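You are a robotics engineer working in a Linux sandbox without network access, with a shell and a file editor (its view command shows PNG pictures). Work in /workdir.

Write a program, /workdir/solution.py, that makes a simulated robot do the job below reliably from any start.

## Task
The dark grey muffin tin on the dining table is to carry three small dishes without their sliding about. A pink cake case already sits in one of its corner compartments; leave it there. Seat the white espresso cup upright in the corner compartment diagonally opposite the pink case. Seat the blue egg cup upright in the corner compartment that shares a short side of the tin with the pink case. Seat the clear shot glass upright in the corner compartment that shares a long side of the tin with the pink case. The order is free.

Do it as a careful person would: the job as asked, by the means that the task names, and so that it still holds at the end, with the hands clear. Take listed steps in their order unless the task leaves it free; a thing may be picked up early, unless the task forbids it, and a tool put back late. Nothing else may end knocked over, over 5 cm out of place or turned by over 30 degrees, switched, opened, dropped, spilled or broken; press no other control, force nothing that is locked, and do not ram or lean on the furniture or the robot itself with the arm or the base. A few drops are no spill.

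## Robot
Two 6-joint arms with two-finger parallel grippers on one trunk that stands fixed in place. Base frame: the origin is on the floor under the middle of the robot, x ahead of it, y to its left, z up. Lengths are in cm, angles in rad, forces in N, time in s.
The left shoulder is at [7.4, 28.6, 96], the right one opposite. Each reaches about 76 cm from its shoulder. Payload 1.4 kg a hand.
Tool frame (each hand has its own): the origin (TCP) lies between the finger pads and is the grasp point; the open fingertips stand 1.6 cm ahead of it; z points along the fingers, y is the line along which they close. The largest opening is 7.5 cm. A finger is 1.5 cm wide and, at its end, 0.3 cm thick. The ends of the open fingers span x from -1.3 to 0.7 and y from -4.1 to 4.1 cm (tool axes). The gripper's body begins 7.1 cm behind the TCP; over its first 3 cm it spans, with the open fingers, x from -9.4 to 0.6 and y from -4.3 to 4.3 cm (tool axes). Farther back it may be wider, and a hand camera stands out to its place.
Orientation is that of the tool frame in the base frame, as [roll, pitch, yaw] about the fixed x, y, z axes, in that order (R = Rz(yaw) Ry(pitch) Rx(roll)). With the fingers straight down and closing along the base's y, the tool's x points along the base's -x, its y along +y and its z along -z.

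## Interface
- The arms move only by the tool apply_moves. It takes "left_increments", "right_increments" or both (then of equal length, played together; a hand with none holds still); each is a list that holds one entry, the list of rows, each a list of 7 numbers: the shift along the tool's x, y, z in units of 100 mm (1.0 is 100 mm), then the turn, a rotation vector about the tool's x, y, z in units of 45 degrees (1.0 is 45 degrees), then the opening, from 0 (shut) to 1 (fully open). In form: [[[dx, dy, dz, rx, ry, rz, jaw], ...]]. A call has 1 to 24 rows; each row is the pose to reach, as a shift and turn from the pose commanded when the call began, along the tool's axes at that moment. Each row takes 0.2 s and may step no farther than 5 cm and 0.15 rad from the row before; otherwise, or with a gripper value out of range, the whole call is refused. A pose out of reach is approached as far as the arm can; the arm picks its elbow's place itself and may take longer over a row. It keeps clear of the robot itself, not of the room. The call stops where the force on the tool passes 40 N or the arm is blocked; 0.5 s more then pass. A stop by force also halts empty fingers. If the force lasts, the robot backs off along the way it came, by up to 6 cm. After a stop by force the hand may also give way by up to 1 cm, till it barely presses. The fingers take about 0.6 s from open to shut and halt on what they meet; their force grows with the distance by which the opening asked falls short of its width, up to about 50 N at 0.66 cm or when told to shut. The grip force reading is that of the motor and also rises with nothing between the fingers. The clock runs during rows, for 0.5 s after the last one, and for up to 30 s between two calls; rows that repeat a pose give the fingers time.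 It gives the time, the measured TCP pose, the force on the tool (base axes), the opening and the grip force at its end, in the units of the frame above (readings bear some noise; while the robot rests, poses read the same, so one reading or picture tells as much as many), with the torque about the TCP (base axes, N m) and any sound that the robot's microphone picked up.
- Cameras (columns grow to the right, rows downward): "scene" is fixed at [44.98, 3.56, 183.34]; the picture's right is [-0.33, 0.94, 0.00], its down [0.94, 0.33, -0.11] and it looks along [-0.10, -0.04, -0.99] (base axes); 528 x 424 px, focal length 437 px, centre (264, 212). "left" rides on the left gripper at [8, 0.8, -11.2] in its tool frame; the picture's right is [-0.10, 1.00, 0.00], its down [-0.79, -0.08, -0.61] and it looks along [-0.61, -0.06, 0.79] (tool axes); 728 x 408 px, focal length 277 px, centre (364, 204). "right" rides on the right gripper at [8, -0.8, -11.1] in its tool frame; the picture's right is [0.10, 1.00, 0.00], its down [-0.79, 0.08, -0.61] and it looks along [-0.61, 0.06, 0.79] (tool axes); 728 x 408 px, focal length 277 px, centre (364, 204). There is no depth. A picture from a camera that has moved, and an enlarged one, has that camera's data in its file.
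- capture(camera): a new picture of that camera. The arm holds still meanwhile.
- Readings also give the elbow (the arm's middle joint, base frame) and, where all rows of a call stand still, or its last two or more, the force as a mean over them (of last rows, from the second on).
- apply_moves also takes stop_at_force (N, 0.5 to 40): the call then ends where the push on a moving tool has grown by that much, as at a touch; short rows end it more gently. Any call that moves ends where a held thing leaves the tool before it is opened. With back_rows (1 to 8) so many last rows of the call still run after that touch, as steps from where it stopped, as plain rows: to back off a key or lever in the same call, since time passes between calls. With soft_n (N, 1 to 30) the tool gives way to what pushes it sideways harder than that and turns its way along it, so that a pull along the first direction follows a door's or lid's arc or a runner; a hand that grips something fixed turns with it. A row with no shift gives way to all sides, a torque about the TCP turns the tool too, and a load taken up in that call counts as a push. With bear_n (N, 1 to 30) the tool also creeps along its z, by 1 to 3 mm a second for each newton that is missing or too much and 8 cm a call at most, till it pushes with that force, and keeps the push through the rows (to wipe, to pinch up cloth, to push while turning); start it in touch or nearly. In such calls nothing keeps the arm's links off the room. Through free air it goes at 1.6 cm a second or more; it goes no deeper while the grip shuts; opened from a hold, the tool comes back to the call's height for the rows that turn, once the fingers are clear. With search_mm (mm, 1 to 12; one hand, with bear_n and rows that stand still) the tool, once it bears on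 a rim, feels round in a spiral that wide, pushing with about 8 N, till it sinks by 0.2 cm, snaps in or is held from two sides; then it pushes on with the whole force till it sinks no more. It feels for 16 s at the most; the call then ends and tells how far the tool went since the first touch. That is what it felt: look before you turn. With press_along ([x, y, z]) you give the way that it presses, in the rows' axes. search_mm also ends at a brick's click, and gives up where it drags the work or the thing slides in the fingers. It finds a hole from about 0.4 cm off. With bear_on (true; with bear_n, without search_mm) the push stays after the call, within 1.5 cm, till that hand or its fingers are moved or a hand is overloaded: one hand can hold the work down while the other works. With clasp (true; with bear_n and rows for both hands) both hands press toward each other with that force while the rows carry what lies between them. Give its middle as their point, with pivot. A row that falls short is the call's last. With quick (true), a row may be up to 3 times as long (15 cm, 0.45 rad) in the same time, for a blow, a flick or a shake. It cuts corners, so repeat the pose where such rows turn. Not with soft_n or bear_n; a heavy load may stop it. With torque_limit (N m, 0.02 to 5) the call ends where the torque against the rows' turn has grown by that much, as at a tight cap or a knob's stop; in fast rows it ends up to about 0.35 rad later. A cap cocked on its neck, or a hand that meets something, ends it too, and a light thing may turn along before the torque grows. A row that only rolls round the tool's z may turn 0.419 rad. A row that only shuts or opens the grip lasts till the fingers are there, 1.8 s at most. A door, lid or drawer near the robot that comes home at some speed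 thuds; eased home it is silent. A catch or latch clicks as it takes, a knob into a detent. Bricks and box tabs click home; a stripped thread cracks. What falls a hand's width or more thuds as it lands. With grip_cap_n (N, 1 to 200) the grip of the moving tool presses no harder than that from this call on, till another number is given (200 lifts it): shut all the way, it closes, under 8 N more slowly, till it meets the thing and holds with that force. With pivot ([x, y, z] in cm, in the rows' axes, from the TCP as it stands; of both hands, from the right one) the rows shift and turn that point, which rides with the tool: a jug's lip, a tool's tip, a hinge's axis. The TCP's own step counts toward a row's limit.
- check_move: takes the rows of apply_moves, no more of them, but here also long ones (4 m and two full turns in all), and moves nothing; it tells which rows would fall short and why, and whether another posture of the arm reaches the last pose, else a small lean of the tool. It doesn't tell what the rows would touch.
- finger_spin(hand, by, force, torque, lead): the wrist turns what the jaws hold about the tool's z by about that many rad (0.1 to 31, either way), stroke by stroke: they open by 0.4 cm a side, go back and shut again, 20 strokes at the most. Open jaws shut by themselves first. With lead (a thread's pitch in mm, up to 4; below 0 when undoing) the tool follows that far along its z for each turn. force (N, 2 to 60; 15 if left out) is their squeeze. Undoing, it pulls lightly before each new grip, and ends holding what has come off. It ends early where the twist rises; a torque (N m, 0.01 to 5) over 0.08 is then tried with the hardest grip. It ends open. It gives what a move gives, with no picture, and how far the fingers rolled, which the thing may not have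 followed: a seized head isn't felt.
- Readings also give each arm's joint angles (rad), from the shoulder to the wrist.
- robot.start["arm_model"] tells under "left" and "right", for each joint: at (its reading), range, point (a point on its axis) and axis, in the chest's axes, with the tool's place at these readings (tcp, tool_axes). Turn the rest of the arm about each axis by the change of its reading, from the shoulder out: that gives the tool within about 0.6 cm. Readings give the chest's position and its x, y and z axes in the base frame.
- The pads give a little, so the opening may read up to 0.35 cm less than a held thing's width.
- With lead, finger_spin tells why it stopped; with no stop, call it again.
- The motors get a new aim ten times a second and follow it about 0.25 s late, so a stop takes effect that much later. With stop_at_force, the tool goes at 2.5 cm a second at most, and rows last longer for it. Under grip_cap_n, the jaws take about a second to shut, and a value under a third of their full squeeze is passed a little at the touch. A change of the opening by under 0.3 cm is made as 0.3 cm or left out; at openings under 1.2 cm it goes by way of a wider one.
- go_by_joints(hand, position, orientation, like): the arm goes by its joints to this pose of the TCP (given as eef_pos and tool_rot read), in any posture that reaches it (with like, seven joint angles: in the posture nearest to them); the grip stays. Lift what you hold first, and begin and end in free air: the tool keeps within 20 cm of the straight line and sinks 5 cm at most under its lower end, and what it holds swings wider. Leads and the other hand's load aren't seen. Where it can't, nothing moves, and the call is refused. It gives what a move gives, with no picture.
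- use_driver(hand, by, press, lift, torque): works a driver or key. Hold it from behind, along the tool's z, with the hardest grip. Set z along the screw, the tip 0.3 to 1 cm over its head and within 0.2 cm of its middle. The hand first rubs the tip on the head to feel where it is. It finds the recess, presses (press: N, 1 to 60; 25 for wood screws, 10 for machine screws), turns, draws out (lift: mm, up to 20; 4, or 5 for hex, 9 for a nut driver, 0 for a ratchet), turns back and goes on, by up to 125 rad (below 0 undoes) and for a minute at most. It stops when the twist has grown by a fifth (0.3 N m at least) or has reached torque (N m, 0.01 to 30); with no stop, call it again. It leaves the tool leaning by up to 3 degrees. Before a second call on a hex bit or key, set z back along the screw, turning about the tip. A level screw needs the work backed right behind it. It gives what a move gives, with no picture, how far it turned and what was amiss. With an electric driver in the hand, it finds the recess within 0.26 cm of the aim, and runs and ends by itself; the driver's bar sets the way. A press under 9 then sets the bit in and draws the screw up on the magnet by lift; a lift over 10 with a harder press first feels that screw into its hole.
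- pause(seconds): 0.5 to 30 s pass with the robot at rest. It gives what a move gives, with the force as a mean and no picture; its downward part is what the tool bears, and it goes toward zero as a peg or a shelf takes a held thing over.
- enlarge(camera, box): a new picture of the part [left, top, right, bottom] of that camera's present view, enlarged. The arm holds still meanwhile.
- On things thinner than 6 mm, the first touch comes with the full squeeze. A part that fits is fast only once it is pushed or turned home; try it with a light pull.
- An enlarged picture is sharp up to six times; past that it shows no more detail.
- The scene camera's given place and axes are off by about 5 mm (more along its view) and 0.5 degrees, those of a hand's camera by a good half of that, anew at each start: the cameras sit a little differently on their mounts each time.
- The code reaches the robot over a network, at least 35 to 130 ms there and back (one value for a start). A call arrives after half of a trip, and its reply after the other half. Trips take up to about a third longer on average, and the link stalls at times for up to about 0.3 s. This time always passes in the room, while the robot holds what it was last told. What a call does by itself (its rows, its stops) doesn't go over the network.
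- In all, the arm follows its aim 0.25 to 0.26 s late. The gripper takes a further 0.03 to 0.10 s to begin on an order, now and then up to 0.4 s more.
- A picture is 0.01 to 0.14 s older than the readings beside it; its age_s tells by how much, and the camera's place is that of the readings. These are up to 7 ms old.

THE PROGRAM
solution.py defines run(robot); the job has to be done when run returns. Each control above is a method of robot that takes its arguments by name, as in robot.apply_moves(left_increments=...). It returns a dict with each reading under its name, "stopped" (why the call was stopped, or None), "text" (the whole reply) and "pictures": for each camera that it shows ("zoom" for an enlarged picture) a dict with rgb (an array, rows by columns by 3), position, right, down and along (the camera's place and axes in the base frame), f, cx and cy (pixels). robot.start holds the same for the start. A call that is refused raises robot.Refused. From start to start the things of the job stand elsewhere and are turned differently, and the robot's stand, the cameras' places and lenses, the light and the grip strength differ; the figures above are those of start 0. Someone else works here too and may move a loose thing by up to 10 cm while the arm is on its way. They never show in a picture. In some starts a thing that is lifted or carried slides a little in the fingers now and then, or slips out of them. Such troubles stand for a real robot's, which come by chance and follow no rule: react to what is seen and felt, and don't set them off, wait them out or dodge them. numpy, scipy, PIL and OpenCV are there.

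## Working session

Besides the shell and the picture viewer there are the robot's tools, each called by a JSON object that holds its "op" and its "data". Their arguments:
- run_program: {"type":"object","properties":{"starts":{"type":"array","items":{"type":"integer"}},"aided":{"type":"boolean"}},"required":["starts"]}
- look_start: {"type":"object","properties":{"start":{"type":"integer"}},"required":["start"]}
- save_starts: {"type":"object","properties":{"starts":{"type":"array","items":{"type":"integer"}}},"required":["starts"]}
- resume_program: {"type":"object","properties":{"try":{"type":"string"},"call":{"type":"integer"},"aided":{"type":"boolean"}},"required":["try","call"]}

Start 0 reads:
time: 0.0
left_eef_pos: [26.78, 4.68, 97.2]
left_tool_rot: [3.129, -0.004, 3.136]
left_force: [-0.9, 0.5, -0.7]
left_moment: [0.02, 0.01, -0.01]
left_finger_gap: 7.49
left_grip_force: 0.1
left_joint angles: [0.791, 0.337, 0.0, 1.461, 1.353, 1.578, 0.787]
left_elbow: [13.59, 22.39, 120.89]
right_eef_pos: [23.21, -49.81, 97.06]
right_tool_rot: [-3.129, -0.005, 3.138]
right_force: [0.1, 0.1, -0.2]
right_moment: [0.0, 0.0, 0.05]
right_finger_gap: 7.49
right_grip_force: 0.0
right_joint angles: [-0.735, 0.079, 0.0, 1.782, 1.278, 1.583, -0.731]
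right_elbow: [9.01, -32.7, 122.29]
chest position: [-0.01, 0.0, 96.01]
chest axes: [[1.0, -0.0002, 0.0], [0.0002, 1.0, 0.0], [0.0, 0.0, 1.0]]
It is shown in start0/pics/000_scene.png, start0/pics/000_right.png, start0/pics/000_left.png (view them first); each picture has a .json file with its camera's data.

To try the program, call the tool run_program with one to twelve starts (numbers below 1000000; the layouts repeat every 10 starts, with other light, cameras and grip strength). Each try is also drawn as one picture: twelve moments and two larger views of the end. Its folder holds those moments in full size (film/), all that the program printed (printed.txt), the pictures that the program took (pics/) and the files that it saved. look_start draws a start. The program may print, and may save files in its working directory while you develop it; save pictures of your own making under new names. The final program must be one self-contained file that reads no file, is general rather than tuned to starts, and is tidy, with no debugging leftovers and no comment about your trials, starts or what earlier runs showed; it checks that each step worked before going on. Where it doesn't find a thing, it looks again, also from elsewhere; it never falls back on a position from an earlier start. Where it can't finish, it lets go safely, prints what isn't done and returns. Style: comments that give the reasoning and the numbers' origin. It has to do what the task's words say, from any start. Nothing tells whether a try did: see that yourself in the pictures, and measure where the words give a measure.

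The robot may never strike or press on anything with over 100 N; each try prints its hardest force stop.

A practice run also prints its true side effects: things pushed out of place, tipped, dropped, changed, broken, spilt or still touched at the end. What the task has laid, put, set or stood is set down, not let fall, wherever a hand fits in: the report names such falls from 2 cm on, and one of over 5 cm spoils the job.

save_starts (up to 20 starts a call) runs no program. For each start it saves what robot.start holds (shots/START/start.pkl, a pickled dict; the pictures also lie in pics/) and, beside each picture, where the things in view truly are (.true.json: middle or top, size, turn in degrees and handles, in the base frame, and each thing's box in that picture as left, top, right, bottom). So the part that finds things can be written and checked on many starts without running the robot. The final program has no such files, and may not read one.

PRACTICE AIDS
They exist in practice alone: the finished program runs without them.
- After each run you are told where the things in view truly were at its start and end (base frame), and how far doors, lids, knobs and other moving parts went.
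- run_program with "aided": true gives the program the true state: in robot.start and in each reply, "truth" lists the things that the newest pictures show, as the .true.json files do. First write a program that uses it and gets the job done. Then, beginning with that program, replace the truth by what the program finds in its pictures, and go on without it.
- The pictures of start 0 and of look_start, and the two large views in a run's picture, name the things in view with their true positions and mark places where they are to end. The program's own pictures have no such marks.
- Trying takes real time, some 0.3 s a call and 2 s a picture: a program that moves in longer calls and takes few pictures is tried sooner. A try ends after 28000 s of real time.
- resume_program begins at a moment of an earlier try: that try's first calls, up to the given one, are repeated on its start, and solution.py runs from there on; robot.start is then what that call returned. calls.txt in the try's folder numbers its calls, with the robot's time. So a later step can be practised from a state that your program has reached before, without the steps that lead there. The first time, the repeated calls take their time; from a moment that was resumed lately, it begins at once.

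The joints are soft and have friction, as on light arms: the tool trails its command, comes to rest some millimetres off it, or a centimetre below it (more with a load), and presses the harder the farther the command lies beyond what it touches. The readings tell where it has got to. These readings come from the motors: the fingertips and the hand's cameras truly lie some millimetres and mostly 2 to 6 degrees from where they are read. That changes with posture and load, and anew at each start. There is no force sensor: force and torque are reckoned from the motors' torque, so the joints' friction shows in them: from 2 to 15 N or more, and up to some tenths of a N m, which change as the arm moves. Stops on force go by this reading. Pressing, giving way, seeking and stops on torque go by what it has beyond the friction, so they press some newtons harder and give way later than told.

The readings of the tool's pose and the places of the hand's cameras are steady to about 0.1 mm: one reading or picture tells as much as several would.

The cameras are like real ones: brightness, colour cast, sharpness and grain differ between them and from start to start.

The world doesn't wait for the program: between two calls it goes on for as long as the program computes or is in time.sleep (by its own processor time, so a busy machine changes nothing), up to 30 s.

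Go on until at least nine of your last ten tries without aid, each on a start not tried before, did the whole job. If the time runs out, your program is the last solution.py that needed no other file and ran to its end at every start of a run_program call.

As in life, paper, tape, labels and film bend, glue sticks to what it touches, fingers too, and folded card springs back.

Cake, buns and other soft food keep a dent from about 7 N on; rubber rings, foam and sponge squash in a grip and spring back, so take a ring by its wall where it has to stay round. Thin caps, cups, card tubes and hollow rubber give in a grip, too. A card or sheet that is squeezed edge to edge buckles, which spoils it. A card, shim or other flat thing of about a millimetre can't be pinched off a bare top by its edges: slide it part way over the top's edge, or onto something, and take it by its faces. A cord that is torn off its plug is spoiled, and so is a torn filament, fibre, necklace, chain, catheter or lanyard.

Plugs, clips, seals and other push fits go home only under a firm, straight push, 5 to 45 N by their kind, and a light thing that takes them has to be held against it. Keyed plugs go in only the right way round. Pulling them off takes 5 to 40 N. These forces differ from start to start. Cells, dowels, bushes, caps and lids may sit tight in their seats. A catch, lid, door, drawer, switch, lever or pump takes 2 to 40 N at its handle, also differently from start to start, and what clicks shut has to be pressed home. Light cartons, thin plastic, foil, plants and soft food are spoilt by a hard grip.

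```bash
cd /workdir; ls -laR . | head -60; nproc; free -g; python3 -V; python3 -c "import cv2, scipy, numpy; print(cv2.__version__, scipy.__version__, numpy.__version__)"; pip list 2>/dev/null
```

```text
.:
total 16
drwxr-xr-x  4 agent agent 4096 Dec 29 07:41 .
drwxr-xr-x 22 root  root  4096 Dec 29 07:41 ..
drwxr-xr-x  2 agent agent 4096 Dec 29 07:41 pics
drwxr-xr-x  3 agent agent 4096 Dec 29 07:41 start0

./pics:
total 8
drwxr-xr-x 2 agent agent 4096 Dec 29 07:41 .
drwxr-xr-x 4 agent agent 4096 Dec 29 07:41 ..

./start0:
total 12
drwxr-xr-x 3 agent agent 4096 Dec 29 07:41 .
drwxr-xr-x 4 agent agent 4096 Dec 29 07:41 ..
drwxr-xr-x 2 agent agent 4096 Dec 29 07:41 pics

./start0/pics:
total 1264
drwxr-xr-x 2 agent agent   4096 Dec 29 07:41 .
drwxr-xr-x 3 agent agent   4096 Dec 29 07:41 ..
-rw-r--r-- 1 agent agent    196 Jan  1  1970 000_left.json
-rw-r--r-- 1 agent agent 452349 Jan  1  1970 000_left.png
-rw-r--r-- 1 agent agent    197 Jan  1  1970 000_right.json
-rw-r--r-- 1 agent agent 405574 Jan  1  1970 000_right.png
-rw-r--r-- 1 agent agent    192 Jan  1  1970 000_scene.json
-rw-r--r-- 1 agent agent 407484 Jan  1  1970 000_scene.png
2
               total        used        free      shared  buff/cache   available
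Mem:               3           0           3           0           0           3
Swap:              0           0           0
Python 3.13.15
4.12.0 1.16.1 2.3.5
```

View /workdir/start0/pics/000_scene.png

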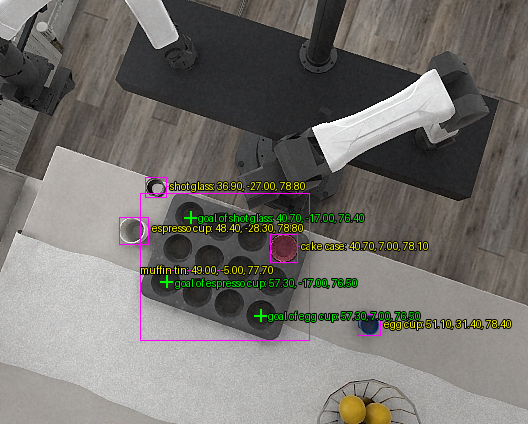

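View /workdir/start0/pics/000_right.png

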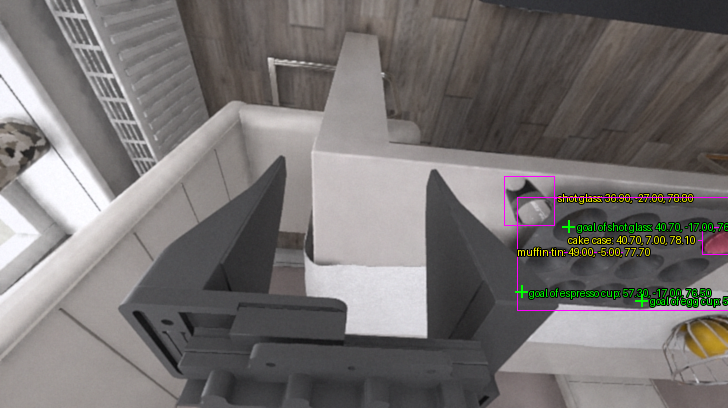

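View /workdir/start0/pics/000_left.png

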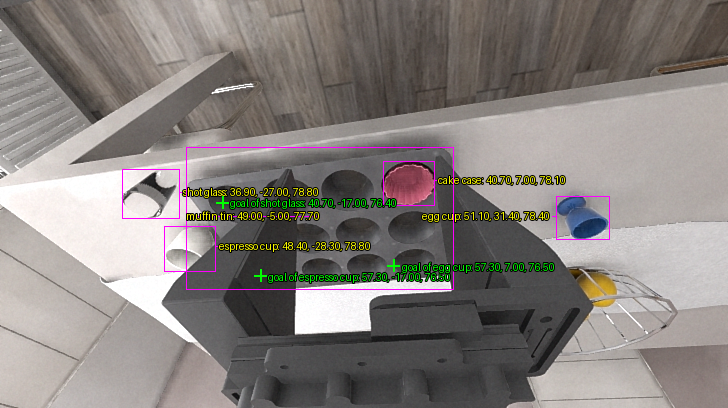

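{"op": "save_starts", "data": {"starts": [0,1,2,3,4,5,6,7,8,9,10,11,12,13,14,15,16,17,18,19]}}

```text
shots/0: start.pkl, pics/000_scene.true.json, pics/000_right.true.json, pics/000_left.true.json
shots/1: start.pkl, pics/000_scene.true.json, pics/000_right.true.json, pics/000_left.true.json
shots/2: start.pkl, pics/000_scene.true.json, pics/000_right.true.json, pics/000_left.true.json
shots/3: start.pkl, pics/000_scene.true.json, pics/000_right.true.json, pics/000_left.true.json
shots/4: start.pkl, pics/000_scene.true.json, pics/000_right.true.json, pics/000_left.true.json
shots/5: start.pkl, pics/000_scene.true.json, pics/000_right.true.json, pics/000_left.true.json
shots/6: start.pkl, pics/000_scene.true.json, pics/000_right.true.json, pics/000_left.true.json
shots/7: start.pkl, pics/000_scene.true.json, pics/000_right.true.json, pics/000_left.true.json
shots/8: start.pkl, pics/000_scene.true.json, pics/000_right.true.json, pics/000_left.true.json
shots/9: start.pkl, pics/000_scene.true.json, pics/000_right.true.json, pics/000_left.true.json
shots/10: start.pkl, pics/000_scene.true.json, pics/000_right.true.json, pics/000_left.true.json
shots/11: start.pkl, pics/000_scene.true.json, pics/000_right.true.json, pics/000_left.true.json
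shots/12: start.pkl, pics/000_scene.true.json, pics/000_right.true.json, pics/000_left.true.json
shots/13: start.pkl, pics/000_scene.true.json, pics/000_right.true.json, pics/000_left.true.json
shots/14: start.pkl, pics/000_scene.true.json, pics/000_right.true.json, pics/000_left.true.json
shots/15: start.pkl, pics/000_scene.true.json, pics/000_right.true.json, pics/000_left.true.json
shots/16: start.pkl, pics/000_scene.true.json, pics/000_right.true.json, pics/000_left.true.json
shots/17: start.pkl, pics/000_scene.true.json, pics/000_right.true.json, pics/000_left.true.json
shots/18: start.pkl, pics/000_scene.true.json, pics/000_right.true.json, pics/000_left.true.json
shots/19: start.pkl, pics/000_scene.true.json, pics/000_right.true.json, pics/000_left.true.json
```

```bash
cd /workdir; cat start0/pics/*.json; ls -R shots | head -40
```

```text
{"position": [18.82, 5.42, 108.38], "right": [0.1005, 0.9949, 0.0114], "down": [0.7889, -0.0866, 0.6083], "along": [0.6062, -0.0521, -0.7936], "f": 276.9, "cx": 364.0, "cy": 204.0, "age_s": 0.029}{"position": [15.27, -50.45, 108.22], "right": [-0.0955, 0.9954, -0.0111], "down": [0.7904, 0.0826, 0.607], "along": [0.6052, 0.0491, -0.7946], "f": 276.9, "cx": 364.0, "cy": 204.0, "age_s": 0.053}{"position": [44.98, 3.56, 183.34], "right": [-0.328, 0.9447, 0.0], "down": [0.9388, 0.326, -0.1111], "along": [-0.1049, -0.0364, -0.9938], "f": 437.1, "cx": 264.0, "cy": 212.0, "age_s": 0.03}shots:
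0
1
10
11
12
13
14
15
16
17
18
19
2
3
4
5
6
7
8
9

shots/0:
pics
start.pkl

shots/0/pics:
000_left.json
000_left.png
000_left.true.json
000_right.json
000_right.png
000_right.true.json
000_scene.json
000_scene.png
000_scene.true.json

shots/1:
pics
start.pkl
```

```bash
cd /workdir; cat shots/0/pics/000_scene.true.json; echo; python3 -c "
import pickle
d=pickle.load(open('shots/0/start.pkl','rb'))
for k,v in d.items():
    if k=='pictures':
        for c,p in v.items(): print(c,{a:(b if a!='rgb' else b.shape) for a,b in p.items()})
    else: print(k,':',v)
"
```

```text
{"time_s": 0.0, "things": [{"name": "espresso cup", "centre": [48.4, -28.3, 78.8], "size": [6.2, 5.9, 5.5], "yaw": -71.0, "tilt": 0, "foot_top_z": [76.0, 81.5], "box": [119, 217, 148, 244]}, {"name": "muffin tin", "top": [57.3, -17.0, 76.5], "size": [3.1, 3.1], "yaw": -90.0}, {"name": "egg cup", "centre": [51.1, 31.4, 78.4], "size": [4.6, 4.6, 4.8], "yaw": -68.0, "tilt": 0, "foot_top_z": [76.0, 80.8], "box": [357, 314, 380, 335]}, {"name": "muffin tin", "top": [57.3, 7.0, 76.5], "size": [3.1, 3.1], "yaw": -90.0}, {"name": "shot glass", "centre": [36.9, -27.0, 78.8], "size": [4.6, 4.4, 5.5], "yaw": 161.0, "tilt": 0, "foot_top_z": [76.0, 81.5], "box": [145, 177, 166, 197]}, {"name": "muffin tin", "top": [40.7, -17.0, 76.4], "size": [3.1, 3.1], "yaw": -90.0}, {"name": "cake case", "centre": [40.7, 7.0, 78.1], "size": [6.4, 6.4, 3.0], "yaw": -90.0, "tilt": 0, "foot_top_z": [76.6, 79.6], "box": [270, 234, 297, 262]}, {"name": "muffin tin", "centre": [49.0, -5.0, 77.7], "size": [35.0, 26.5, 3.3], "yaw": -90.0, "tilt": 0, "foot_top_z": [76.0, 79.5], "box": [140, 193, 309, 340]}]}
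stopped : None
text : time: 0.0
left_eef_pos: [26.78, 4.68, 97.2]
left_tool_rot: [3.129, -0.004, 3.136]
left_force: [-0.9, 0.5, -0.7]
left_moment: [0.02, 0.01, -0.01]
left_finger_gap: 7.49
left_grip_force: 0.1
left_joint angles: [0.791, 0.337, 0.0, 1.461, 1.353, 1.578, 0.787]
left_elbow: [13.59, 22.39, 120.89]
right_eef_pos: [23.21, -49.81, 97.06]
right_tool_rot: [-3.129, -0.005, 3.138]
right_force: [0.1, 0.1, -0.2]
right_moment: [0.0, 0.0, 0.05]
right_finger_gap: 7.49
right_grip_force: 0.0
right_joint angles: [-0.735, 0.079, 0.0, 1.782, 1.278, 1.583, -0.731]
right_elbow: [9.01, -32.7, 122.29]
chest position: [-0.01, 0.0, 96.01]
chest axes: [[1.0, -0.0002, 0.0], [0.0002, 1.0, 0.0], [0.0, 0.0, 1.0]]
time : 0.0
left_eef_pos : [26.78, 4.68, 97.2]
left_tool_rot : [3.129, -0.004, 3.136]
left_force : [-0.9, 0.5, -0.7]
left_moment : [0.02, 0.01, -0.01]
left_finger_gap : 7.49
left_grip_force : 0.1
left_joint angles : [0.791, 0.337, 0.0, 1.461, 1.353, 1.578, 0.787]
left_elbow : [13.59, 22.39, 120.89]
right_eef_pos : [23.21, -49.81, 97.06]
right_tool_rot : [-3.129, -0.005, 3.138]
right_force : [0.1, 0.1, -0.2]
right_moment : [0.0, 0.0, 0.05]
right_finger_gap : 7.49
right_grip_force : 0.0
right_joint angles : [-0.735, 0.079, 0.0, 1.782, 1.278, 1.583, -0.731]
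right_elbow : [9.01, -32.7, 122.29]
chest position : [-0.01, 0.0, 96.01]
chest axes : [[1.0, -0.0002, 0.0], [0.0002, 1.0, 0.0], [0.0, 0.0, 1.0]]
scene {'position': array([ 44.98,   3.56, 183.34]), 'right': array([-0.328 ,  0.9447,  0.    ]), 'down': array([ 0.9388,  0.326 , -0.1111]), 'along': array([-0.1049, -0.0364, -0.9938]), 'f': 437.1, 'cx': 264.0, 'cy': 212.0, 'age_s': 0.03, 'rgb': (424, 528, 3)}
right {'position': array([ 15.27, -50.45, 108.22]), 'right': array([-0.0955,  0.9954, -0.0111]), 'down': array([0.7904, 0.0826, 0.607 ]), 'along': array([ 0.6052,  0.0491, -0.7946]), 'f': 276.9, 'cx': 364.0, 'cy': 204.0, 'age_s': 0.053, 'rgb': (408, 728, 3)}
left {'position': array([ 18.82,   5.42, 108.38]), 'right': array([0.1005, 0.9949, 0.0114]), 'down': array([ 0.7889, -0.0866,  0.6083]), 'along': array([ 0.6062, -0.0521, -0.7936]), 'f': 276.9, 'cx': 364.0, 'cy': 204.0, 'age_s': 0.029, 'rgb': (408, 728, 3)}
arm_model : {'left': {'at': [0.79133, 0.33772, 0.0, 1.46154, 1.35298, 1.57708, 0.78662], 'range': [[-2.58309, 3.01942], [-1.53589, 2.05949], [0.0, 0.0], [0.03491, 3.05433], [-1.53589, 1.53589], [0.03491, 3.10669], [-2.05949, 2.05949]], 'point': [[6.0, 30.0, -4.09], [7.4, 28.58, 0.0], [7.4, 28.58, 0.0], [13.55, 22.35, 24.91], [31.28, 4.41, 25.21], [34.0, 1.66, 17.77], [31.21, 4.51, 14.28]], 'axis': [[0.0, 0.0, -1.0], [0.7113, 0.7028, 0.0], [0.0, 0.0, 0.0], [0.7113, 0.7028, 0.0], [0.7113, 0.7028, 0.0], [0.7028, -0.7113, -0.0106], [0.003, -0.0119, 0.9999]], 'slides': [False, False, False, False, False, False, False], 'tcp': [26.77, 4.69, 1.19], 'tool_axes': [[-1.0, 0.0048, 0.0031], [0.0049, 0.9999, 0.0119], [-0.003, 0.0119, -0.9999]]}, 'right': {'at': [-0.73496, 0.07784, 0.0, 1.78268, 1.27671, 1.58232, -0.73112], 'range': [[-2.58309, 3.01942], [-1.53589, 2.05949], [0.0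, 0.0], [0.03491, 3.05433], [-1.53589, 1.53589], [0.03491, 3.10669], [-2.05949, 2.05949]], 'point': [[6.0, -30.0, -4.09], [7.49, -31.34, 0.0], [7.49, -31.34, 0.0], [9.01, -32.72, 26.32], [27.7, -49.61, 25.07], [30.65, -52.28, 17.69], [27.7, -49.67, 14.14]], 'axis': [[0.0, 0.0, 1.0], [0.6706, 0.7418, 0.0], [0.0, 0.0, 0.0], [0.6706, 0.7418, 0.0], [0.6706, 0.7418, 0.0], [-0.7418, 0.6706, -0.0043], [-0.0046, -0.0115, -0.9999]], 'slides': [False, False, False, False, False, False, False], 'tcp': [23.24, -49.81, 1.06], 'tool_axes': [[-1.0, 0.0039, 0.0045], [0.0038, 0.9999, -0.0115], [-0.0046, -0.0115, -0.9999]]}}
```

```bash
cd /workdir; mkdir -p v; python3 -c "
from PIL import Image
for n,rng in enumerate([range(0,6),range(6,12),range(12,18)]):
    W=Image.new('RGB',(528*3,424*2))
    for i,s in enumerate(rng):
        im=Image.open(f'shots/{s}/pics/000_scene.png'); print(s,im.size)
        W.paste(im,(528*(i%3),424*(i//3)))
    W.save(f'v/scenes{n}.png')
"
python3 -c "
import json
for s in range(20):
    d=json.load(open(f'shots/{s}/pics/000_scene.true.json'))
    print(s, json.dumps(d)[:1500] if s<0 else '')
    for t in (d if isinstance(d,list) else d['things']): print('   ',t)
" | head -150
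```

```text
0 (528, 424)
1 (528, 424)
2 (528, 424)
3 (528, 424)
4 (528, 424)
5 (528, 424)
6 (528, 424)
7 (528, 424)
8 (528, 424)
9 (528, 424)
10 (528, 424)
11 (528, 424)
12 (528, 424)
13 (528, 424)
14 (528, 424)
15 (528, 424)
16 (528, 424)
17 (528, 424)
0 
    {'name': 'espresso cup', 'centre': [48.4, -28.3, 78.8], 'size': [6.2, 5.9, 5.5], 'yaw': -71.0, 'tilt': 0, 'foot_top_z': [76.0, 81.5], 'box': [119, 217, 148, 244]}
    {'name': 'muffin tin', 'top': [57.3, -17.0, 76.5], 'size': [3.1, 3.1], 'yaw': -90.0}
    {'name': 'egg cup', 'centre': [51.1, 31.4, 78.4], 'size': [4.6, 4.6, 4.8], 'yaw': -68.0, 'tilt': 0, 'foot_top_z': [76.0, 80.8], 'box': [357, 314, 380, 335]}
    {'name': 'muffin tin', 'top': [57.3, 7.0, 76.5], 'size': [3.1, 3.1], 'yaw': -90.0}
    {'name': 'shot glass', 'centre': [36.9, -27.0, 78.8], 'size': [4.6, 4.4, 5.5], 'yaw': 161.0, 'tilt': 0, 'foot_top_z': [76.0, 81.5], 'box': [145, 177, 166, 197]}
    {'name': 'muffin tin', 'top': [40.7, -17.0, 76.4], 'size': [3.1, 3.1], 'yaw': -90.0}
    {'name': 'cake case', 'centre': [40.7, 7.0, 78.1], 'size': [6.4, 6.4, 3.0], 'yaw': -90.0, 'tilt': 0, 'foot_top_z': [76.6, 79.6], 'box': [270, 234, 297, 262]}
    {'name': 'muffin tin', 'centre': [49.0, -5.0, 77.7], 'size': [35.0, 26.5, 3.3], 'yaw': -90.0, 'tilt': 0, 'foot_top_z': [76.0, 79.5], 'box': [140, 193, 309, 340]}
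1 
    {'name': 'espresso cup', 'centre': [46.0, -29.0, 78.8], 'size': [6.2, 5.9, 5.5], 'yaw': -90.0, 'tilt': 0, 'foot_top_z': [76.0, 81.5], 'box': [191, 119, 218, 149]}
    {'name': 'muffin tin', 'top': [52.3, -17.0, 76.5], 'size': [3.1, 3.1], 'yaw': -90.0}
    {'name': 'egg cup', 'centre': [44.1, 19.1, 78.4], 'size': [4.6, 4.6, 4.8], 'yaw': 95.0, 'tilt': 0, 'foot_top_z': [76.0, 80.8], 'box': [233, 325, 254, 347]}
    {'name': 'muffin tin', 'top': [52.3, 7.0, 76.5], 'size': [3.1, 3.1], 'yaw': -90.0}
    {'name': 'shot glass', 'centre': [38.1, -30.1, 78.8], 'size': [4.6, 4.4, 5.5], 'yaw': -90.0, 'tilt': 0, 'foot_top_z': [76.0, 81.5], 'box': [227, 113, 246, 137]}
    {'name': 'muffin tin', 'top': [35.7, -17.0, 76.4], 'size': [3.1, 3.1], 'yaw': -90.0}
    {'name': 'cake case', 'centre': [35.7, 7.0, 78.1], 'size': [6.4, 6.4, 3.0], 'yaw': -90.0, 'tilt': 0, 'foot_top_z': [76.6, 79.6], 'box': [258, 262, 287, 290]}
    {'name': 'muffin tin', 'centre': [44.0, -5.0, 77.7], 'size': [35.0, 26.5, 3.3], 'yaw': -90.0, 'tilt': 0, 'foot_top_z': [76.0, 79.5], 'box': [163, 152, 297, 314]}
2 
    {'name': 'espresso cup', 'centre': [49.5, -27.2, 78.8], 'size': [6.2, 5.9, 5.5], 'yaw': -7.0, 'tilt': 0, 'foot_top_z': [76.0, 81.5], 'box': [304, 123, 327, 148]}
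    {'name': 'muffin tin', 'top': [57.3, -17.0, 76.5], 'size': [3.1, 3.1], 'yaw': -90.0}
    {'name': 'egg cup', 'centre': [54.2, 25.1, 78.4], 'size': [4.6, 4.6, 4.8], 'yaw': 67.0, 'tilt': 0, 'foot_top_z': [76.0, 80.8], 'box': [122, 189, 144, 207]}
    {'name': 'muffin tin', 'top': [57.3, 7.0, 76.5], 'size': [3.1, 3.1], 'yaw': -90.0}
    {'name': 'shot glass', 'centre': [38.2, -30.4, 78.8], 'size': [4.6, 4.4, 5.5], 'yaw': 142.0, 'tilt': 0, 'foot_top_z': [76.0, 81.5], 'box': [334, 159, 353, 177]}
    {'name': 'muffin tin', 'top': [40.7, -17.0, 76.4], 'size': [3.1, 3.1], 'yaw': -90.0}
    {'name': 'cake case', 'centre': [40.7, 7.0, 78.1], 'size': [6.4, 6.4, 3.0], 'yaw': -90.0, 'tilt': 0, 'foot_top_z': [76.6, 79.6], 'box': [201, 205, 222, 226]}
    {'name': 'muffin tin', 'centre': [49.0, -5.0, 77.7], 'size': [35.0, 26.5, 3.3], 'yaw': -90.0, 'tilt': 0, 'foot_top_z': [76.0, 79.5], 'box': [166, 105, 317, 236]}
3 
    {'name': 'espresso cup', 'centre': [50.4, -28.3, 78.8], 'size': [6.2, 5.9, 5.5], 'yaw': 94.0, 'tilt': 0, 'foot_top_z': [76.0, 81.5], 'box': [95, 243, 129, 273]}
    {'name': 'muffin tin', 'top': [57.3, -17.0, 76.5], 'size': [3.1, 3.1], 'yaw': -90.0}
    {'name': 'egg cup', 'centre': [43.2, 24.0, 78.4], 'size': [4.6, 4.6, 4.8], 'yaw': -103.0, 'tilt': 0, 'foot_top_z': [76.0, 80.8], 'box': [355, 285, 380, 308]}
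    {'name': 'muffin tin', 'top': [57.3, 7.0, 76.5], 'size': [3.1, 3.1], 'yaw': -90.0}
    {'name': 'shot glass', 'centre': [36.9, -27.9, 78.8], 'size': [4.6, 4.4, 5.5], 'yaw': -173.0, 'tilt': 0, 'foot_top_z': [76.0, 81.5], 'box': [123, 185, 149, 209]}
    {'name': 'muffin tin', 'top': [40.7, -17.0, 76.4], 'size': [3.1, 3.1], 'yaw': -90.0}
    {'name': 'cake case', 'centre': [40.7, 7.0, 78.1], 'size': [6.4, 6.4, 3.0], 'yaw': -90.0, 'tilt': 0, 'foot_top_z': [76.6, 79.6], 'box': [275, 246, 307, 277]}
    {'name': 'muffin tin', 'centre': [49.0, -5.0, 77.7], 'size': [35.0, 26.5, 3.3], 'yaw': -90.0, 'tilt': 0, 'foot_top_z': [76.0, 79.5], 'box': [124, 203, 320, 371]}
4 
    {'name': 'espresso cup', 'centre': [46.0, -28.2, 78.8], 'size': [6.2, 5.9, 5.5], 'yaw': 49.0, 'tilt': 0, 'foot_top_z': [76.0, 81.5], 'box': [305, 86, 321, 109]}
    {'name': 'muffin tin', 'top': [52.3, -17.0, 76.5], 'size': [3.1, 3.1], 'yaw': -90.0}
    {'name': 'egg cup', 'centre': [48.7, 32.4, 78.4], 'size': [4.6, 4.6, 4.8], 'yaw': 135.0, 'tilt': 0, 'foot_top_z': [76.0, 80.8], 'box': [140, 272, 162, 292]}
    {'name': 'muffin tin', 'top': [52.3, 7.0, 76.5], 'size': [3.1, 3.1], 'yaw': -90.0}
    {'name': 'shot glass', 'centre': [32.9, -30.1, 78.8], 'size': [4.6, 4.4, 5.5], 'yaw': -16.0, 'tilt': 0, 'foot_top_z': [76.0, 81.5], 'box': [354, 116, 374, 137]}
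    {'name': 'muffin tin', 'top': [35.7, -17.0, 76.4], 'size': [3.1, 3.1], 'yaw': -90.0}
    {'name': 'cake case', 'centre': [35.7, 7.0, 78.1], 'size': [6.4, 6.4, 3.0], 'yaw': -90.0, 'tilt': 0, 'foot_top_z': [76.6, 79.6]}
    {'name': 'muffin tin', 'centre': [44.0, -5.0, 77.7], 'size': [35.0, 26.5, 3.3], 'yaw': -90.0, 'tilt': 0, 'foot_top_z': [76.0, 79.5], 'box': [182, 95, 347, 243]}
    {'name': 'table runner', 'centre': [68.0, 22.8, 75.0], 'corners': [[82.4, -58.3, 56.3], [82.5, 119.7, 76.1], [52.6, 120.8, 76.1], [52.3, -58.3, 66.0]], 'top_z': 76.9, 'own_corners': [[52.6, 120.8, 76.1], [52.8, -58.2, 58.0], [82.4, -58.3, 56.3], [82.5, 119.7, 76.1]], 'lies_open': 0.96, 'box': [0, 0, 363, 424]}
    {'name': 'lemon', 'centre': [65.5, 33.5, 79.8], 'size': [6.2, 6.2, 6.6], 'yaw': -93.0, 'tilt': 10, 'foot_top_z': [76.0, 83.5], 'box': [81, 228, 108, 254]}
5 
    {'name': 'espresso cup', 'centre': [39.0, -23.0, 78.8], 'size': [6.2, 5.9, 5.5], 'yaw': 85.0, 'tilt': 0, 'foot_top_z': [76.0, 81.5], 'box': [93, 241, 128, 274]}
    {'name': 'muffin tin', 'top': [52.3, -12.0, 76.5], 'size': [3.1, 3.1], 'yaw': -90.0}
    {'name': 'egg cup', 'centre': [45.1, 36.9, 78.4], 'size': [4.6, 4.6, 4.8], 'yaw': -1.0, 'tilt': 0, 'foot_top_z': [76.0, 80.8], 'box': [393, 309, 421, 335]}
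    {'name': 'muffin tin', 'top': [52.3, 12.0, 76.5], 'size': [3.1, 3.1], 'yaw': -90.0}
    {'name': 'shot glass', 'centre': [34.2, -30.4, 78.8], 'size': [4.6, 4.4, 5.5], 'yaw': -87.0, 'tilt': 0, 'foot_top_z': [76.0, 81.5], 'box': [67, 218, 95, 245]}
    {'name': 'muffin tin', 'top': [35.7, -12.0, 76.4], 'size': [3.1, 3.1], 'yaw': -90.0}
    {'name': 'cake case', 'centre': [35.7, 12.0, 78.1], 'size': [6.4, 6.4, 3.0], 'yaw': -90.0, 'tilt': 0, 'foot_top_z': [76.6, 79.6], 'box': [269, 246, 301, 277]}
    {'name': 'muffin tin', 'centre': [44.0, 0.0, 77.7], 'size': [35.0, 26.5, 3.3], 'yaw': -90.0, 'tilt': 0, 'foot_top_z': [76.0, 79.5], 'box': [122, 225, 313, 374]}
6 
    {'name': 'espresso cup', 'centre': [49.7, -27.9, 78.8], 'size': [6.2, 5.9, 5.5], 'yaw': -25.0, 'tilt': 0, 'foot_top_z': [76.0, 81.5], 'box': [242, 334, 272, 365]}
    {'name': 'muffin tin', 'top': [57.3, -17.0, 76.5], 'size': [3.1, 3.1], 'yaw': -90.0}
    {'name': 'egg cup', 'centre': [49.8, 18.5, 78.4], 'size': [4.6, 4.6, 4.8], 'yaw': -174.0, 'tilt': 0, 'foot_top_z': [76.0, 80.8], 'box': [346, 156, 368, 179]}
    {'name': 'muffin tin', 'top': [57.3, 7.0, 76.5], 'size': [3.1, 3.1], 'yaw': -90.0}
    {'name': 'shot glass', 'centre': [39.4, -33.0, 78.8], 'size': [4.6, 4.4, 5.5], 'yaw': 104.0, 'tilt': 0, 'foot_top_z': [76.0, 81.5], 'box': [192, 336, 214, 358]}
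    {'name': 'muffin tin', 'top': [40.7, -17.0, 76.4], 'size': [3.1, 3.1], 'yaw': -90.0}
    {'name': 'cake case', 'centre': [40.7, 7.0, 78.1], 'size': [6.4, 6.4, 3.0], 'yaw': -90.0, 'tilt': 0, 'foot_top_z': [76.6, 79.6], 'box': [284, 177, 312, 205]}
    {'name': 'muffin tin', 'centre': [49.0, -5.0, 77.7], 'size': [35.0, 26.5, 3.3], 'yaw': -90.0, 'tilt': 0, 'foot_top_z': [76.0, 79.5], 'box': [219, 165, 389, 351]}
7 
    {'name': 'espresso cup', 'centre': [52.1, -28.9, 78.8], 'size': [6.2, 5.9, 5.5], 'yaw': 97.0, 'tilt': 0, 'foot_top_z': [76.0, 81.5], 'box': [238, 340, 264, 368]}
    {'name': 'muffin tin', 'top': [62.3, -17.0, 76.5], 'size': [3.1, 3.1], 'yaw': -90.0}
    {'name': 'egg cup', 'centre': [54.4, 29.4, 78.4], 'size': [4.6, 4.6, 4.8], 'yaw': -28.0, 'tilt': 0, 'foot_top_z': [76.0, 80.8], 'box': [341, 139, 361, 160]}
    {'name': 'muffin tin', 'top': [62.3, 7.0, 76.5], 'size': [3.1, 3.1], 'yaw': -90.0}
    {'name': 'shot glass', 'centre': [44.5, -34.0, 78.8], 'size': [4.6, 4.4, 5.5], 'yaw': 80.0, 'tilt': 0, 'foot_top_z': [76.0, 81.5], 'box': [204, 350, 223, 371]}
    {'name': 'muffin tin', 'top': [45.7, -17.0, 76.4], 'size': [3.1, 3.1], 'yaw': -90.0}
    {'name': 'cake case', 'centre': [45.7, 7.0, 78.1], 'size': [6.4, 6.4, 3.0], 'yaw': -90.0, 'tilt': 0, 'foot_top_z': [76.6, 79.6], 'box': [275, 198, 300, 223]}
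    {'name': 'muffin tin', 'centre': [54.0, -5.0, 77.7], 'size': [35.0, 26.5, 3.3], 'yaw': -90.0, 'tilt': 0, 'foot_top_z': [76.0, 79.5], 'box': [224, 188, 369, 351]}
8 
    {'name': 'espresso cup', 'centre': [51.0, -29.0, 78.8], 'size': [6.2, 5.9, 5.5], 'yaw': -90.0, 'tilt': 0, 'foot_top_z': [76.0, 81.5], 'box': [119, 234, 147, 260]}
    {'name': 'muffin tin', 'top': [57.3, -17.0, 76.5], 'size': [3.1, 3.1], 'yaw': -90.0}
    {'name': 'egg cup', 'centre': [42.0, 32.2, 78.4], 'size': [4.6, 4.6, 4.8], 'yaw': -100.0, 'tilt': 0, 'foot_top_z': [76.0, 80.8], 'box': [372, 258, 395, 276]}
    {'name': 'muffin tin', 'top': [57.3, 7.0, 76.5], 'size': [3.1, 3.1], 'yaw': -90.0}
    {'name': 'shot glass', 'centre': [38.5, -35.2, 78.8], 'size': [4.6, 4.4, 5.5], 'yaw': 155.0, 'tilt': 0, 'foot_top_z': [76.0, 81.5], 'box': [110, 182, 133, 201]}
    {'name': 'muffin tin', 'top': [40.7, -17.0, 76.4], 'size': [3.1, 3.1], 'yaw': -90.0}
    {'name': 'cake case', 'centre': [40.7, 7.0, 78.1], 'size': [6.4, 6.4, 3.0], 'yaw': -90.0, 'tilt': 0, 'foot_top_z': [76.6, 79.6], 'box': [272, 226, 298, 252]}
    {'name': 'muffin tin', 'centre': [49.0, -5.0, 77.7], 'size': [35.0, 26.5, 3.3], 'yaw': -90.0, 'tilt': 0, 'foot_top_z': [76.0, 79.5], 'box': [151, 195, 309, 328]}
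9 
    {'name': 'espresso cup', 'centre': [48.8, -26.9, 78.8], 'size': [6.2, 5.9, 5.5], 'yaw': 90.0, 'tilt': 0, 'foot_top_z': [76.0, 81.5], 'box': [165, 346, 196, 378]}
    {'name': 'muffin tin', 'top': [57.3, -17.0, 76.5], 'size': [3.1, 3.1], 'yaw': -90.0}
    {'name': 'egg cup', 'centre': [42.7, 30.1, 78.4], 'size': [4.6, 4.6, 4.8], 'yaw': -47.0, 'tilt': 0, 'foot_top_z': [76.0, 80.8], 'box': [345, 180, 366, 203]}
    {'name': 'muffin tin', 'top': [57.3, 7.0, 76.5], 'size': [3.1, 3.1], 'yaw': -90.0}
    {'name': 'shot glass', 'centre': [41.2, -29.7, 78.8], 'size': [4.6, 4.4, 5.5], 'yaw': -95.0, 'tilt': 0, 'foot_top_z': [76.0, 81.5], 'box': [137, 330, 162, 353]}
    {'name': 'muffin tin', 'top': [40.7, -17.0, 76.4], 'size': [3.1, 3.1], 'yaw': -90.0}
    {'name': 'cake case', 'centre': [40.7, 7.0, 78.1], 'size': [6.4, 6.4, 3.0], 'yaw': -90.0, 'tilt': 0, 'foot_top_z': [76.6, 79.6], 'box': [266, 226, 294, 252]}
    {'name': 'muffin tin', 'centre': [49.0, -5.0, 77.7], 'size': [35.0, 26.5, 3.3], 'yaw': -90.0, 'tilt': 0, 'foot_top_z': [76.0, 79.5], 'box': [169, 215, 355, 397]}
10 
    {'name': 'espresso cup', 'centre': [48.4, -28.3, 78.8], 'size': [6.2, 5.9, 5.5], 'yaw': -71.0, 'tilt': 0, 'foot_top_z': [76.0, 81.5], 'box': [174, 279, 197, 302]}
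    {'name': 'muffin tin', 'top': [57.3, -17.0, 76.5], 'size': [3.1, 3.1], 'yaw': -90.0}
    {'name': 'egg cup', 'centre': [51.1, 31.4, 78.4], 'size': [4.6, 4.6, 4.8], 'yaw': -68.0, 'tilt': 0, 'foot_top_z': [76.0, 80.8], 'box': [368, 223, 388, 238]}
    {'name': 'muffin tin', 'top': [57.3, 7.0, 76.5], 'size': [3.1, 3.1], 'yaw': -90.0}
    {'name': 'shot glass', 'centre': [36.9, -27.0, 78.8], 'size': [4.6, 4.4, 5.5], 'yaw': 161.0, 'tilt': 0, 'foot_top_z': [76.0, 81.5], 'box': [169, 243, 187, 259]}
    {'name': 'muffin tin', 'top': [40.7, -17.0, 76.4], 'size': [3.1, 3.1], 'yaw': -90.0}
    {'name': 'cake case', 'centre': [40.7, 7.0, 78.1], 'size': [6.4, 6.4, 3.0], 'yaw': -90.0, 'tilt': 0, 'foot_top_z': [76.6, 79.6], 'box': [279, 214, 301, 236]}
    {'name': 'muffin tin', 'centre': [49.0, -5.0, 77.7], 'size': [35.0, 26.5, 3.3], 'yaw': -90.0, 'tilt': 0, 'foot_top_z': [76.0, 79.5], 'box': [194, 206, 330, 326]}
11 
    {'name': 'espresso cup', 'centre': [46.0, -29.0, 78.8], 'size': [6.2, 5.9, 5.5], 'yaw': -90.0, 'tilt': 0, 'foot_top_z': [76.0, 81.5], 'box': [152, 283, 185, 315]}
    {'name': 'muffin tin', 'top': [52.3, -17.0, 76.5], 'size': [3.1, 3.1], 'yaw': -90.0}
    {'name': 'egg cup', 'centre': [44.1, 19.1, 78.4], 'size': [4.6, 4.6, 4.8], 'yaw': 95.0, 'tilt': 0, 'foot_top_z': [76.0, 80.8], 'box': [387, 278, 413, 303]}
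    {'name': 'muffin tin', 'top': [52.3, 7.0, 76.5], 'size': [3.1, 3.1], 'yaw': -90.0}
    {'name': 'shot glass', 'centre': [38.1, -30.1, 78.8], 'size': [4.6, 4.4, 5.5], 'yaw': -90.0, 'tilt': 0, 'foot_top_z': [76.0, 81.5], 'box': [154, 249, 178, 274]}
    {'name': 'muffin tin', 'top': [35.7, -17.0, 76.4], 'size': [3.1, 3.1], 'yaw': -90.0}
    {'name': 'cake case', 'centre': [35.7, 7.0, 78.1], 'size': [6.4, 6.4, 3.0], 'yaw': -90.0, 'tilt': 0, 'foot_top_z': [76.6, 79.6], 'box': [325, 237, 355, 266]}
    {'name': 'muffin tin', 'centre': [44.0, -5.0, 77.7], 'size': [35.0, 26.5, 3.3], 'yaw': -90.0, 'tilt': 0, 'foot_top_z': [76.0, 79.5], 'box': [199, 230, 373, 357]}
12 
    {'name': 'espresso cup', 'centre': [49.5, -27.2, 78.8], 'size': [6.2, 5.9, 5.5], 'yaw': -7.0, 'tilt': 0, 'foot_top_z': [76.0, 81.5], 'box': [165, 268, 190, 291]}
    {'name': 'muffin tin', 'top': [57.3, -17.0, 76.5], 'size': [3.1, 3.1], 'yaw': -90.0}
    {'name': 'egg cup', 'centre': [54.2, 25.1, 78.4], 'size': [4.6, 4.6, 4.8], 'yaw': 67.0, 'tilt': 0, 'foot_top_z': [76.0, 80.8], 'box': [358, 264, 378, 281]}
    {'name': 'muffin tin', 'top': [57.3, 7.0, 76.5], 'size': [3.1, 3.1], 'yaw': -90.0}
    {'name': 'shot glass', 'centre': [38.2, -30.4, 78.8], 'size': [4.6, 4.4, 5.5], 'yaw': 142.0, 'tilt': 0, 'foot_top_z': [76.0, 81.5], 'box': [152, 231, 172, 248]}
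    {'name': 'muffin tin', 'top': [40.7, -17.0, 76.4], 'size': [3.1, 3.1], 'yaw': -90.0}
    {'name': 'cake case', 'centre': [40.7, 7.0, 78.1], 'size': [6.4, 6.4, 3.0], 'yaw': -90.0, 'tilt': 0, 'foot_top_z': [76.6, 79.6], 'box': [285, 226, 300, 243]}
    {'name': 'muffin tin', 'centre': [49.0, -5.0, 77.7], 'size': [35.0, 26.5, 3.3], 'yaw': -90.0, 'tilt': 0, 'foot_top_z': [76.0, 79.5], 'box': [191, 215, 326, 322]}
13 
    {'name': 'espresso cup', 'centre': [50.4, -28.3, 78.8], 'size': [6.2, 5.9, 5.5], 'yaw': 94.0, 'tilt': 0, 'foot_top_z': [76.0, 81.5], 'box': [264, 342, 295, 375]}
    {'name': 'muffin tin', 'top': [57.3, -17.0, 76.5], 'size': [3.1, 3.1], 'yaw': -90.0}
    {'name': 'egg cup', 'centre': [43.2, 24.0, 78.4], 'size': [4.6, 4.6, 4.8], 'yaw': -103.0, 'tilt': 0, 'foot_top_z': [76.0, 80.8], 'box': [316, 118, 337, 144]}
    {'name': 'muffin tin', 'top': [57.3, 7.0, 76.5], 'size': [3.1, 3.1], 'yaw': -90.0}
    {'name': 'shot glass', 'centre': [36.9, -27.9, 78.8], 'size': [4.6, 4.4, 5.5], 'yaw': -173.0, 'tilt': 0, 'foot_top_z': [76.0, 81.5], 'box': [205, 320, 228, 343]}
    {'name': 'muffin tin', 'top': [40.7, -17.0, 76.4], 'size': [3.1, 3.1], 'yaw': -90.0}
    {'name': 'cake case', 'centre': [40.7, 7.0, 78.1], 'size': [6.4, 6.4, 3.0], 'yaw': -90.0, 'tilt': 0, 'foot_top_z': [76.6, 79.6], 'box': [278, 176, 307, 203]}
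    {'name': 'muffin tin', 'centre': [49.0, -5.0, 77.7], 'size': [35.0, 26.5, 3.3], 'yaw': -90.0, 'tilt': 0, 'foot_top_z': [76.0, 79.5], 'box': [226, 165, 389, 348]}
14 
    {'name': 'espresso cup', 'centre': [46.0, -28.2, 78.8], 'size': [6.2, 5.9, 5.5], 'yaw': 49.0, 'tilt': 0, 'foot_top_z': [76.0, 81.5], 'box': [150, 270, 177, 295]}
    {'name': 'muffin tin', 'top': [52.3, -17.0, 76.5], 'size': [3.1, 3.1], 'yaw': -90.0}
    {'name': 'egg cup', 'centre': [48.7, 32.4, 78.4], 'size': [4.6, 4.6, 4.8], 'yaw': 135.0, 'tilt': 0, 'foot_top_z': [76.0, 80.8], 'box': [392, 283, 415, 302]}
    {'name': 'muffin tin', 'top': [52.3, 7.0, 76.5], 'size': [3.1, 3.1], 'yaw': -90.0}
    {'name': 'shot glass', 'centre': [32.9, -30.1, 78.8], 'size': [4.6, 4.4, 5.5], 'yaw': -16.0, 'tilt': 0, 'foot_top_z': [76.0, 81.5], 'box': [148, 221, 169, 239]}
    {'name': 'muffin tin', 'top': [35.7, -17.0, 76.4], 'size': [3.1, 3.1], 'yaw': -90.0}
    {'name': 'cake case', 'centre': [35.7, 7.0, 78.1], 'size': [6.4, 6.4, 3.0], 'yaw': -90.0, 'tilt': 0, 'foot_top_z': [76.6, 79.6], 'box': [290, 229, 315, 254]}
    {'name': 'muffin tin', 'centre': [44.0, -5.0, 77.7], 'size': [35.0, 26.5, 3.3], 'yaw': -90.0, 'tilt': 0, 'foot_top_z': [76.0, 79.5], 'box': [186, 223, 326, 328]}
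15 
    {'name': 'espresso cup', 'centre': [39.0, -23.0, 78.8], 'size': [6.2, 5.9, 5.5], 'yaw': 85.0, 'tilt': 0, 'foot_top_z': [76.0, 81.5], 'box': [94, 192, 128, 223]}
    {'name': 'muffin tin', 'top': [52.3, -12.0, 76.5], 'size': [3.1, 3.1], 'yaw': -90.0}
    {'name': 'egg cup', 'centre': [45.1, 36.9, 78.4], 'size': [4.6, 4.6, 4.8], 'yaw': -1.0, 'tilt': 0, 'foot_top_z': [76.0, 80.8], 'box': [353, 343, 379, 367]}
    {'name': 'muffin tin', 'top': [52.3, 12.0, 76.5], 'size': [3.1, 3.1], 'yaw': -90.0}
    {'name': 'shot glass', 'centre': [34.2, -30.4, 78.8], 'size': [4.6, 4.4, 5.5], 'yaw': -87.0, 'tilt': 0, 'foot_top_z': [76.0, 81.5], 'box': [77, 161, 105, 186]}
    {'name': 'muffin tin', 'top': [35.7, -12.0, 76.4], 'size': [3.1, 3.1], 'yaw': -90.0}
    {'name': 'cake case', 'centre': [35.7, 12.0, 78.1], 'size': [6.4, 6.4, 3.0], 'yaw': -90.0, 'tilt': 0, 'foot_top_z': [76.6, 79.6], 'box': [255, 245, 286, 277]}
    {'name': 'muffin tin', 'centre': [44.0, 0.0, 77.7], 'size': [35.0, 26.5, 3.3], 'yaw': -90.0, 'tilt': 0, 'foot_top_z': [76.0, 79.5], 'box': [100, 188, 300, 368]}
16 
    {'name': 'espresso cup', 'centre': [49.7, -27.9, 78.8], 'size': [6.2, 5.9, 5.5], 'yaw': -25.0, 'tilt': 0, 'foot_top_z': [76.0, 81.5], 'box': [135, 121, 170, 157]}
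    {'name': 'muffin tin', 'top': [57.3, -17.0, 76.5], 'size': [3.1, 3.1], 'yaw': -90.0}
    {'name': 'egg cup', 'centre': [49.8, 18.5, 78.4], 'size': [4.6, 4.6, 4.8], 'yaw': -174.0, 'tilt': 0, 'foot_top_z': [76.0, 80.8], 'box': [242, 351, 268, 379]}
```

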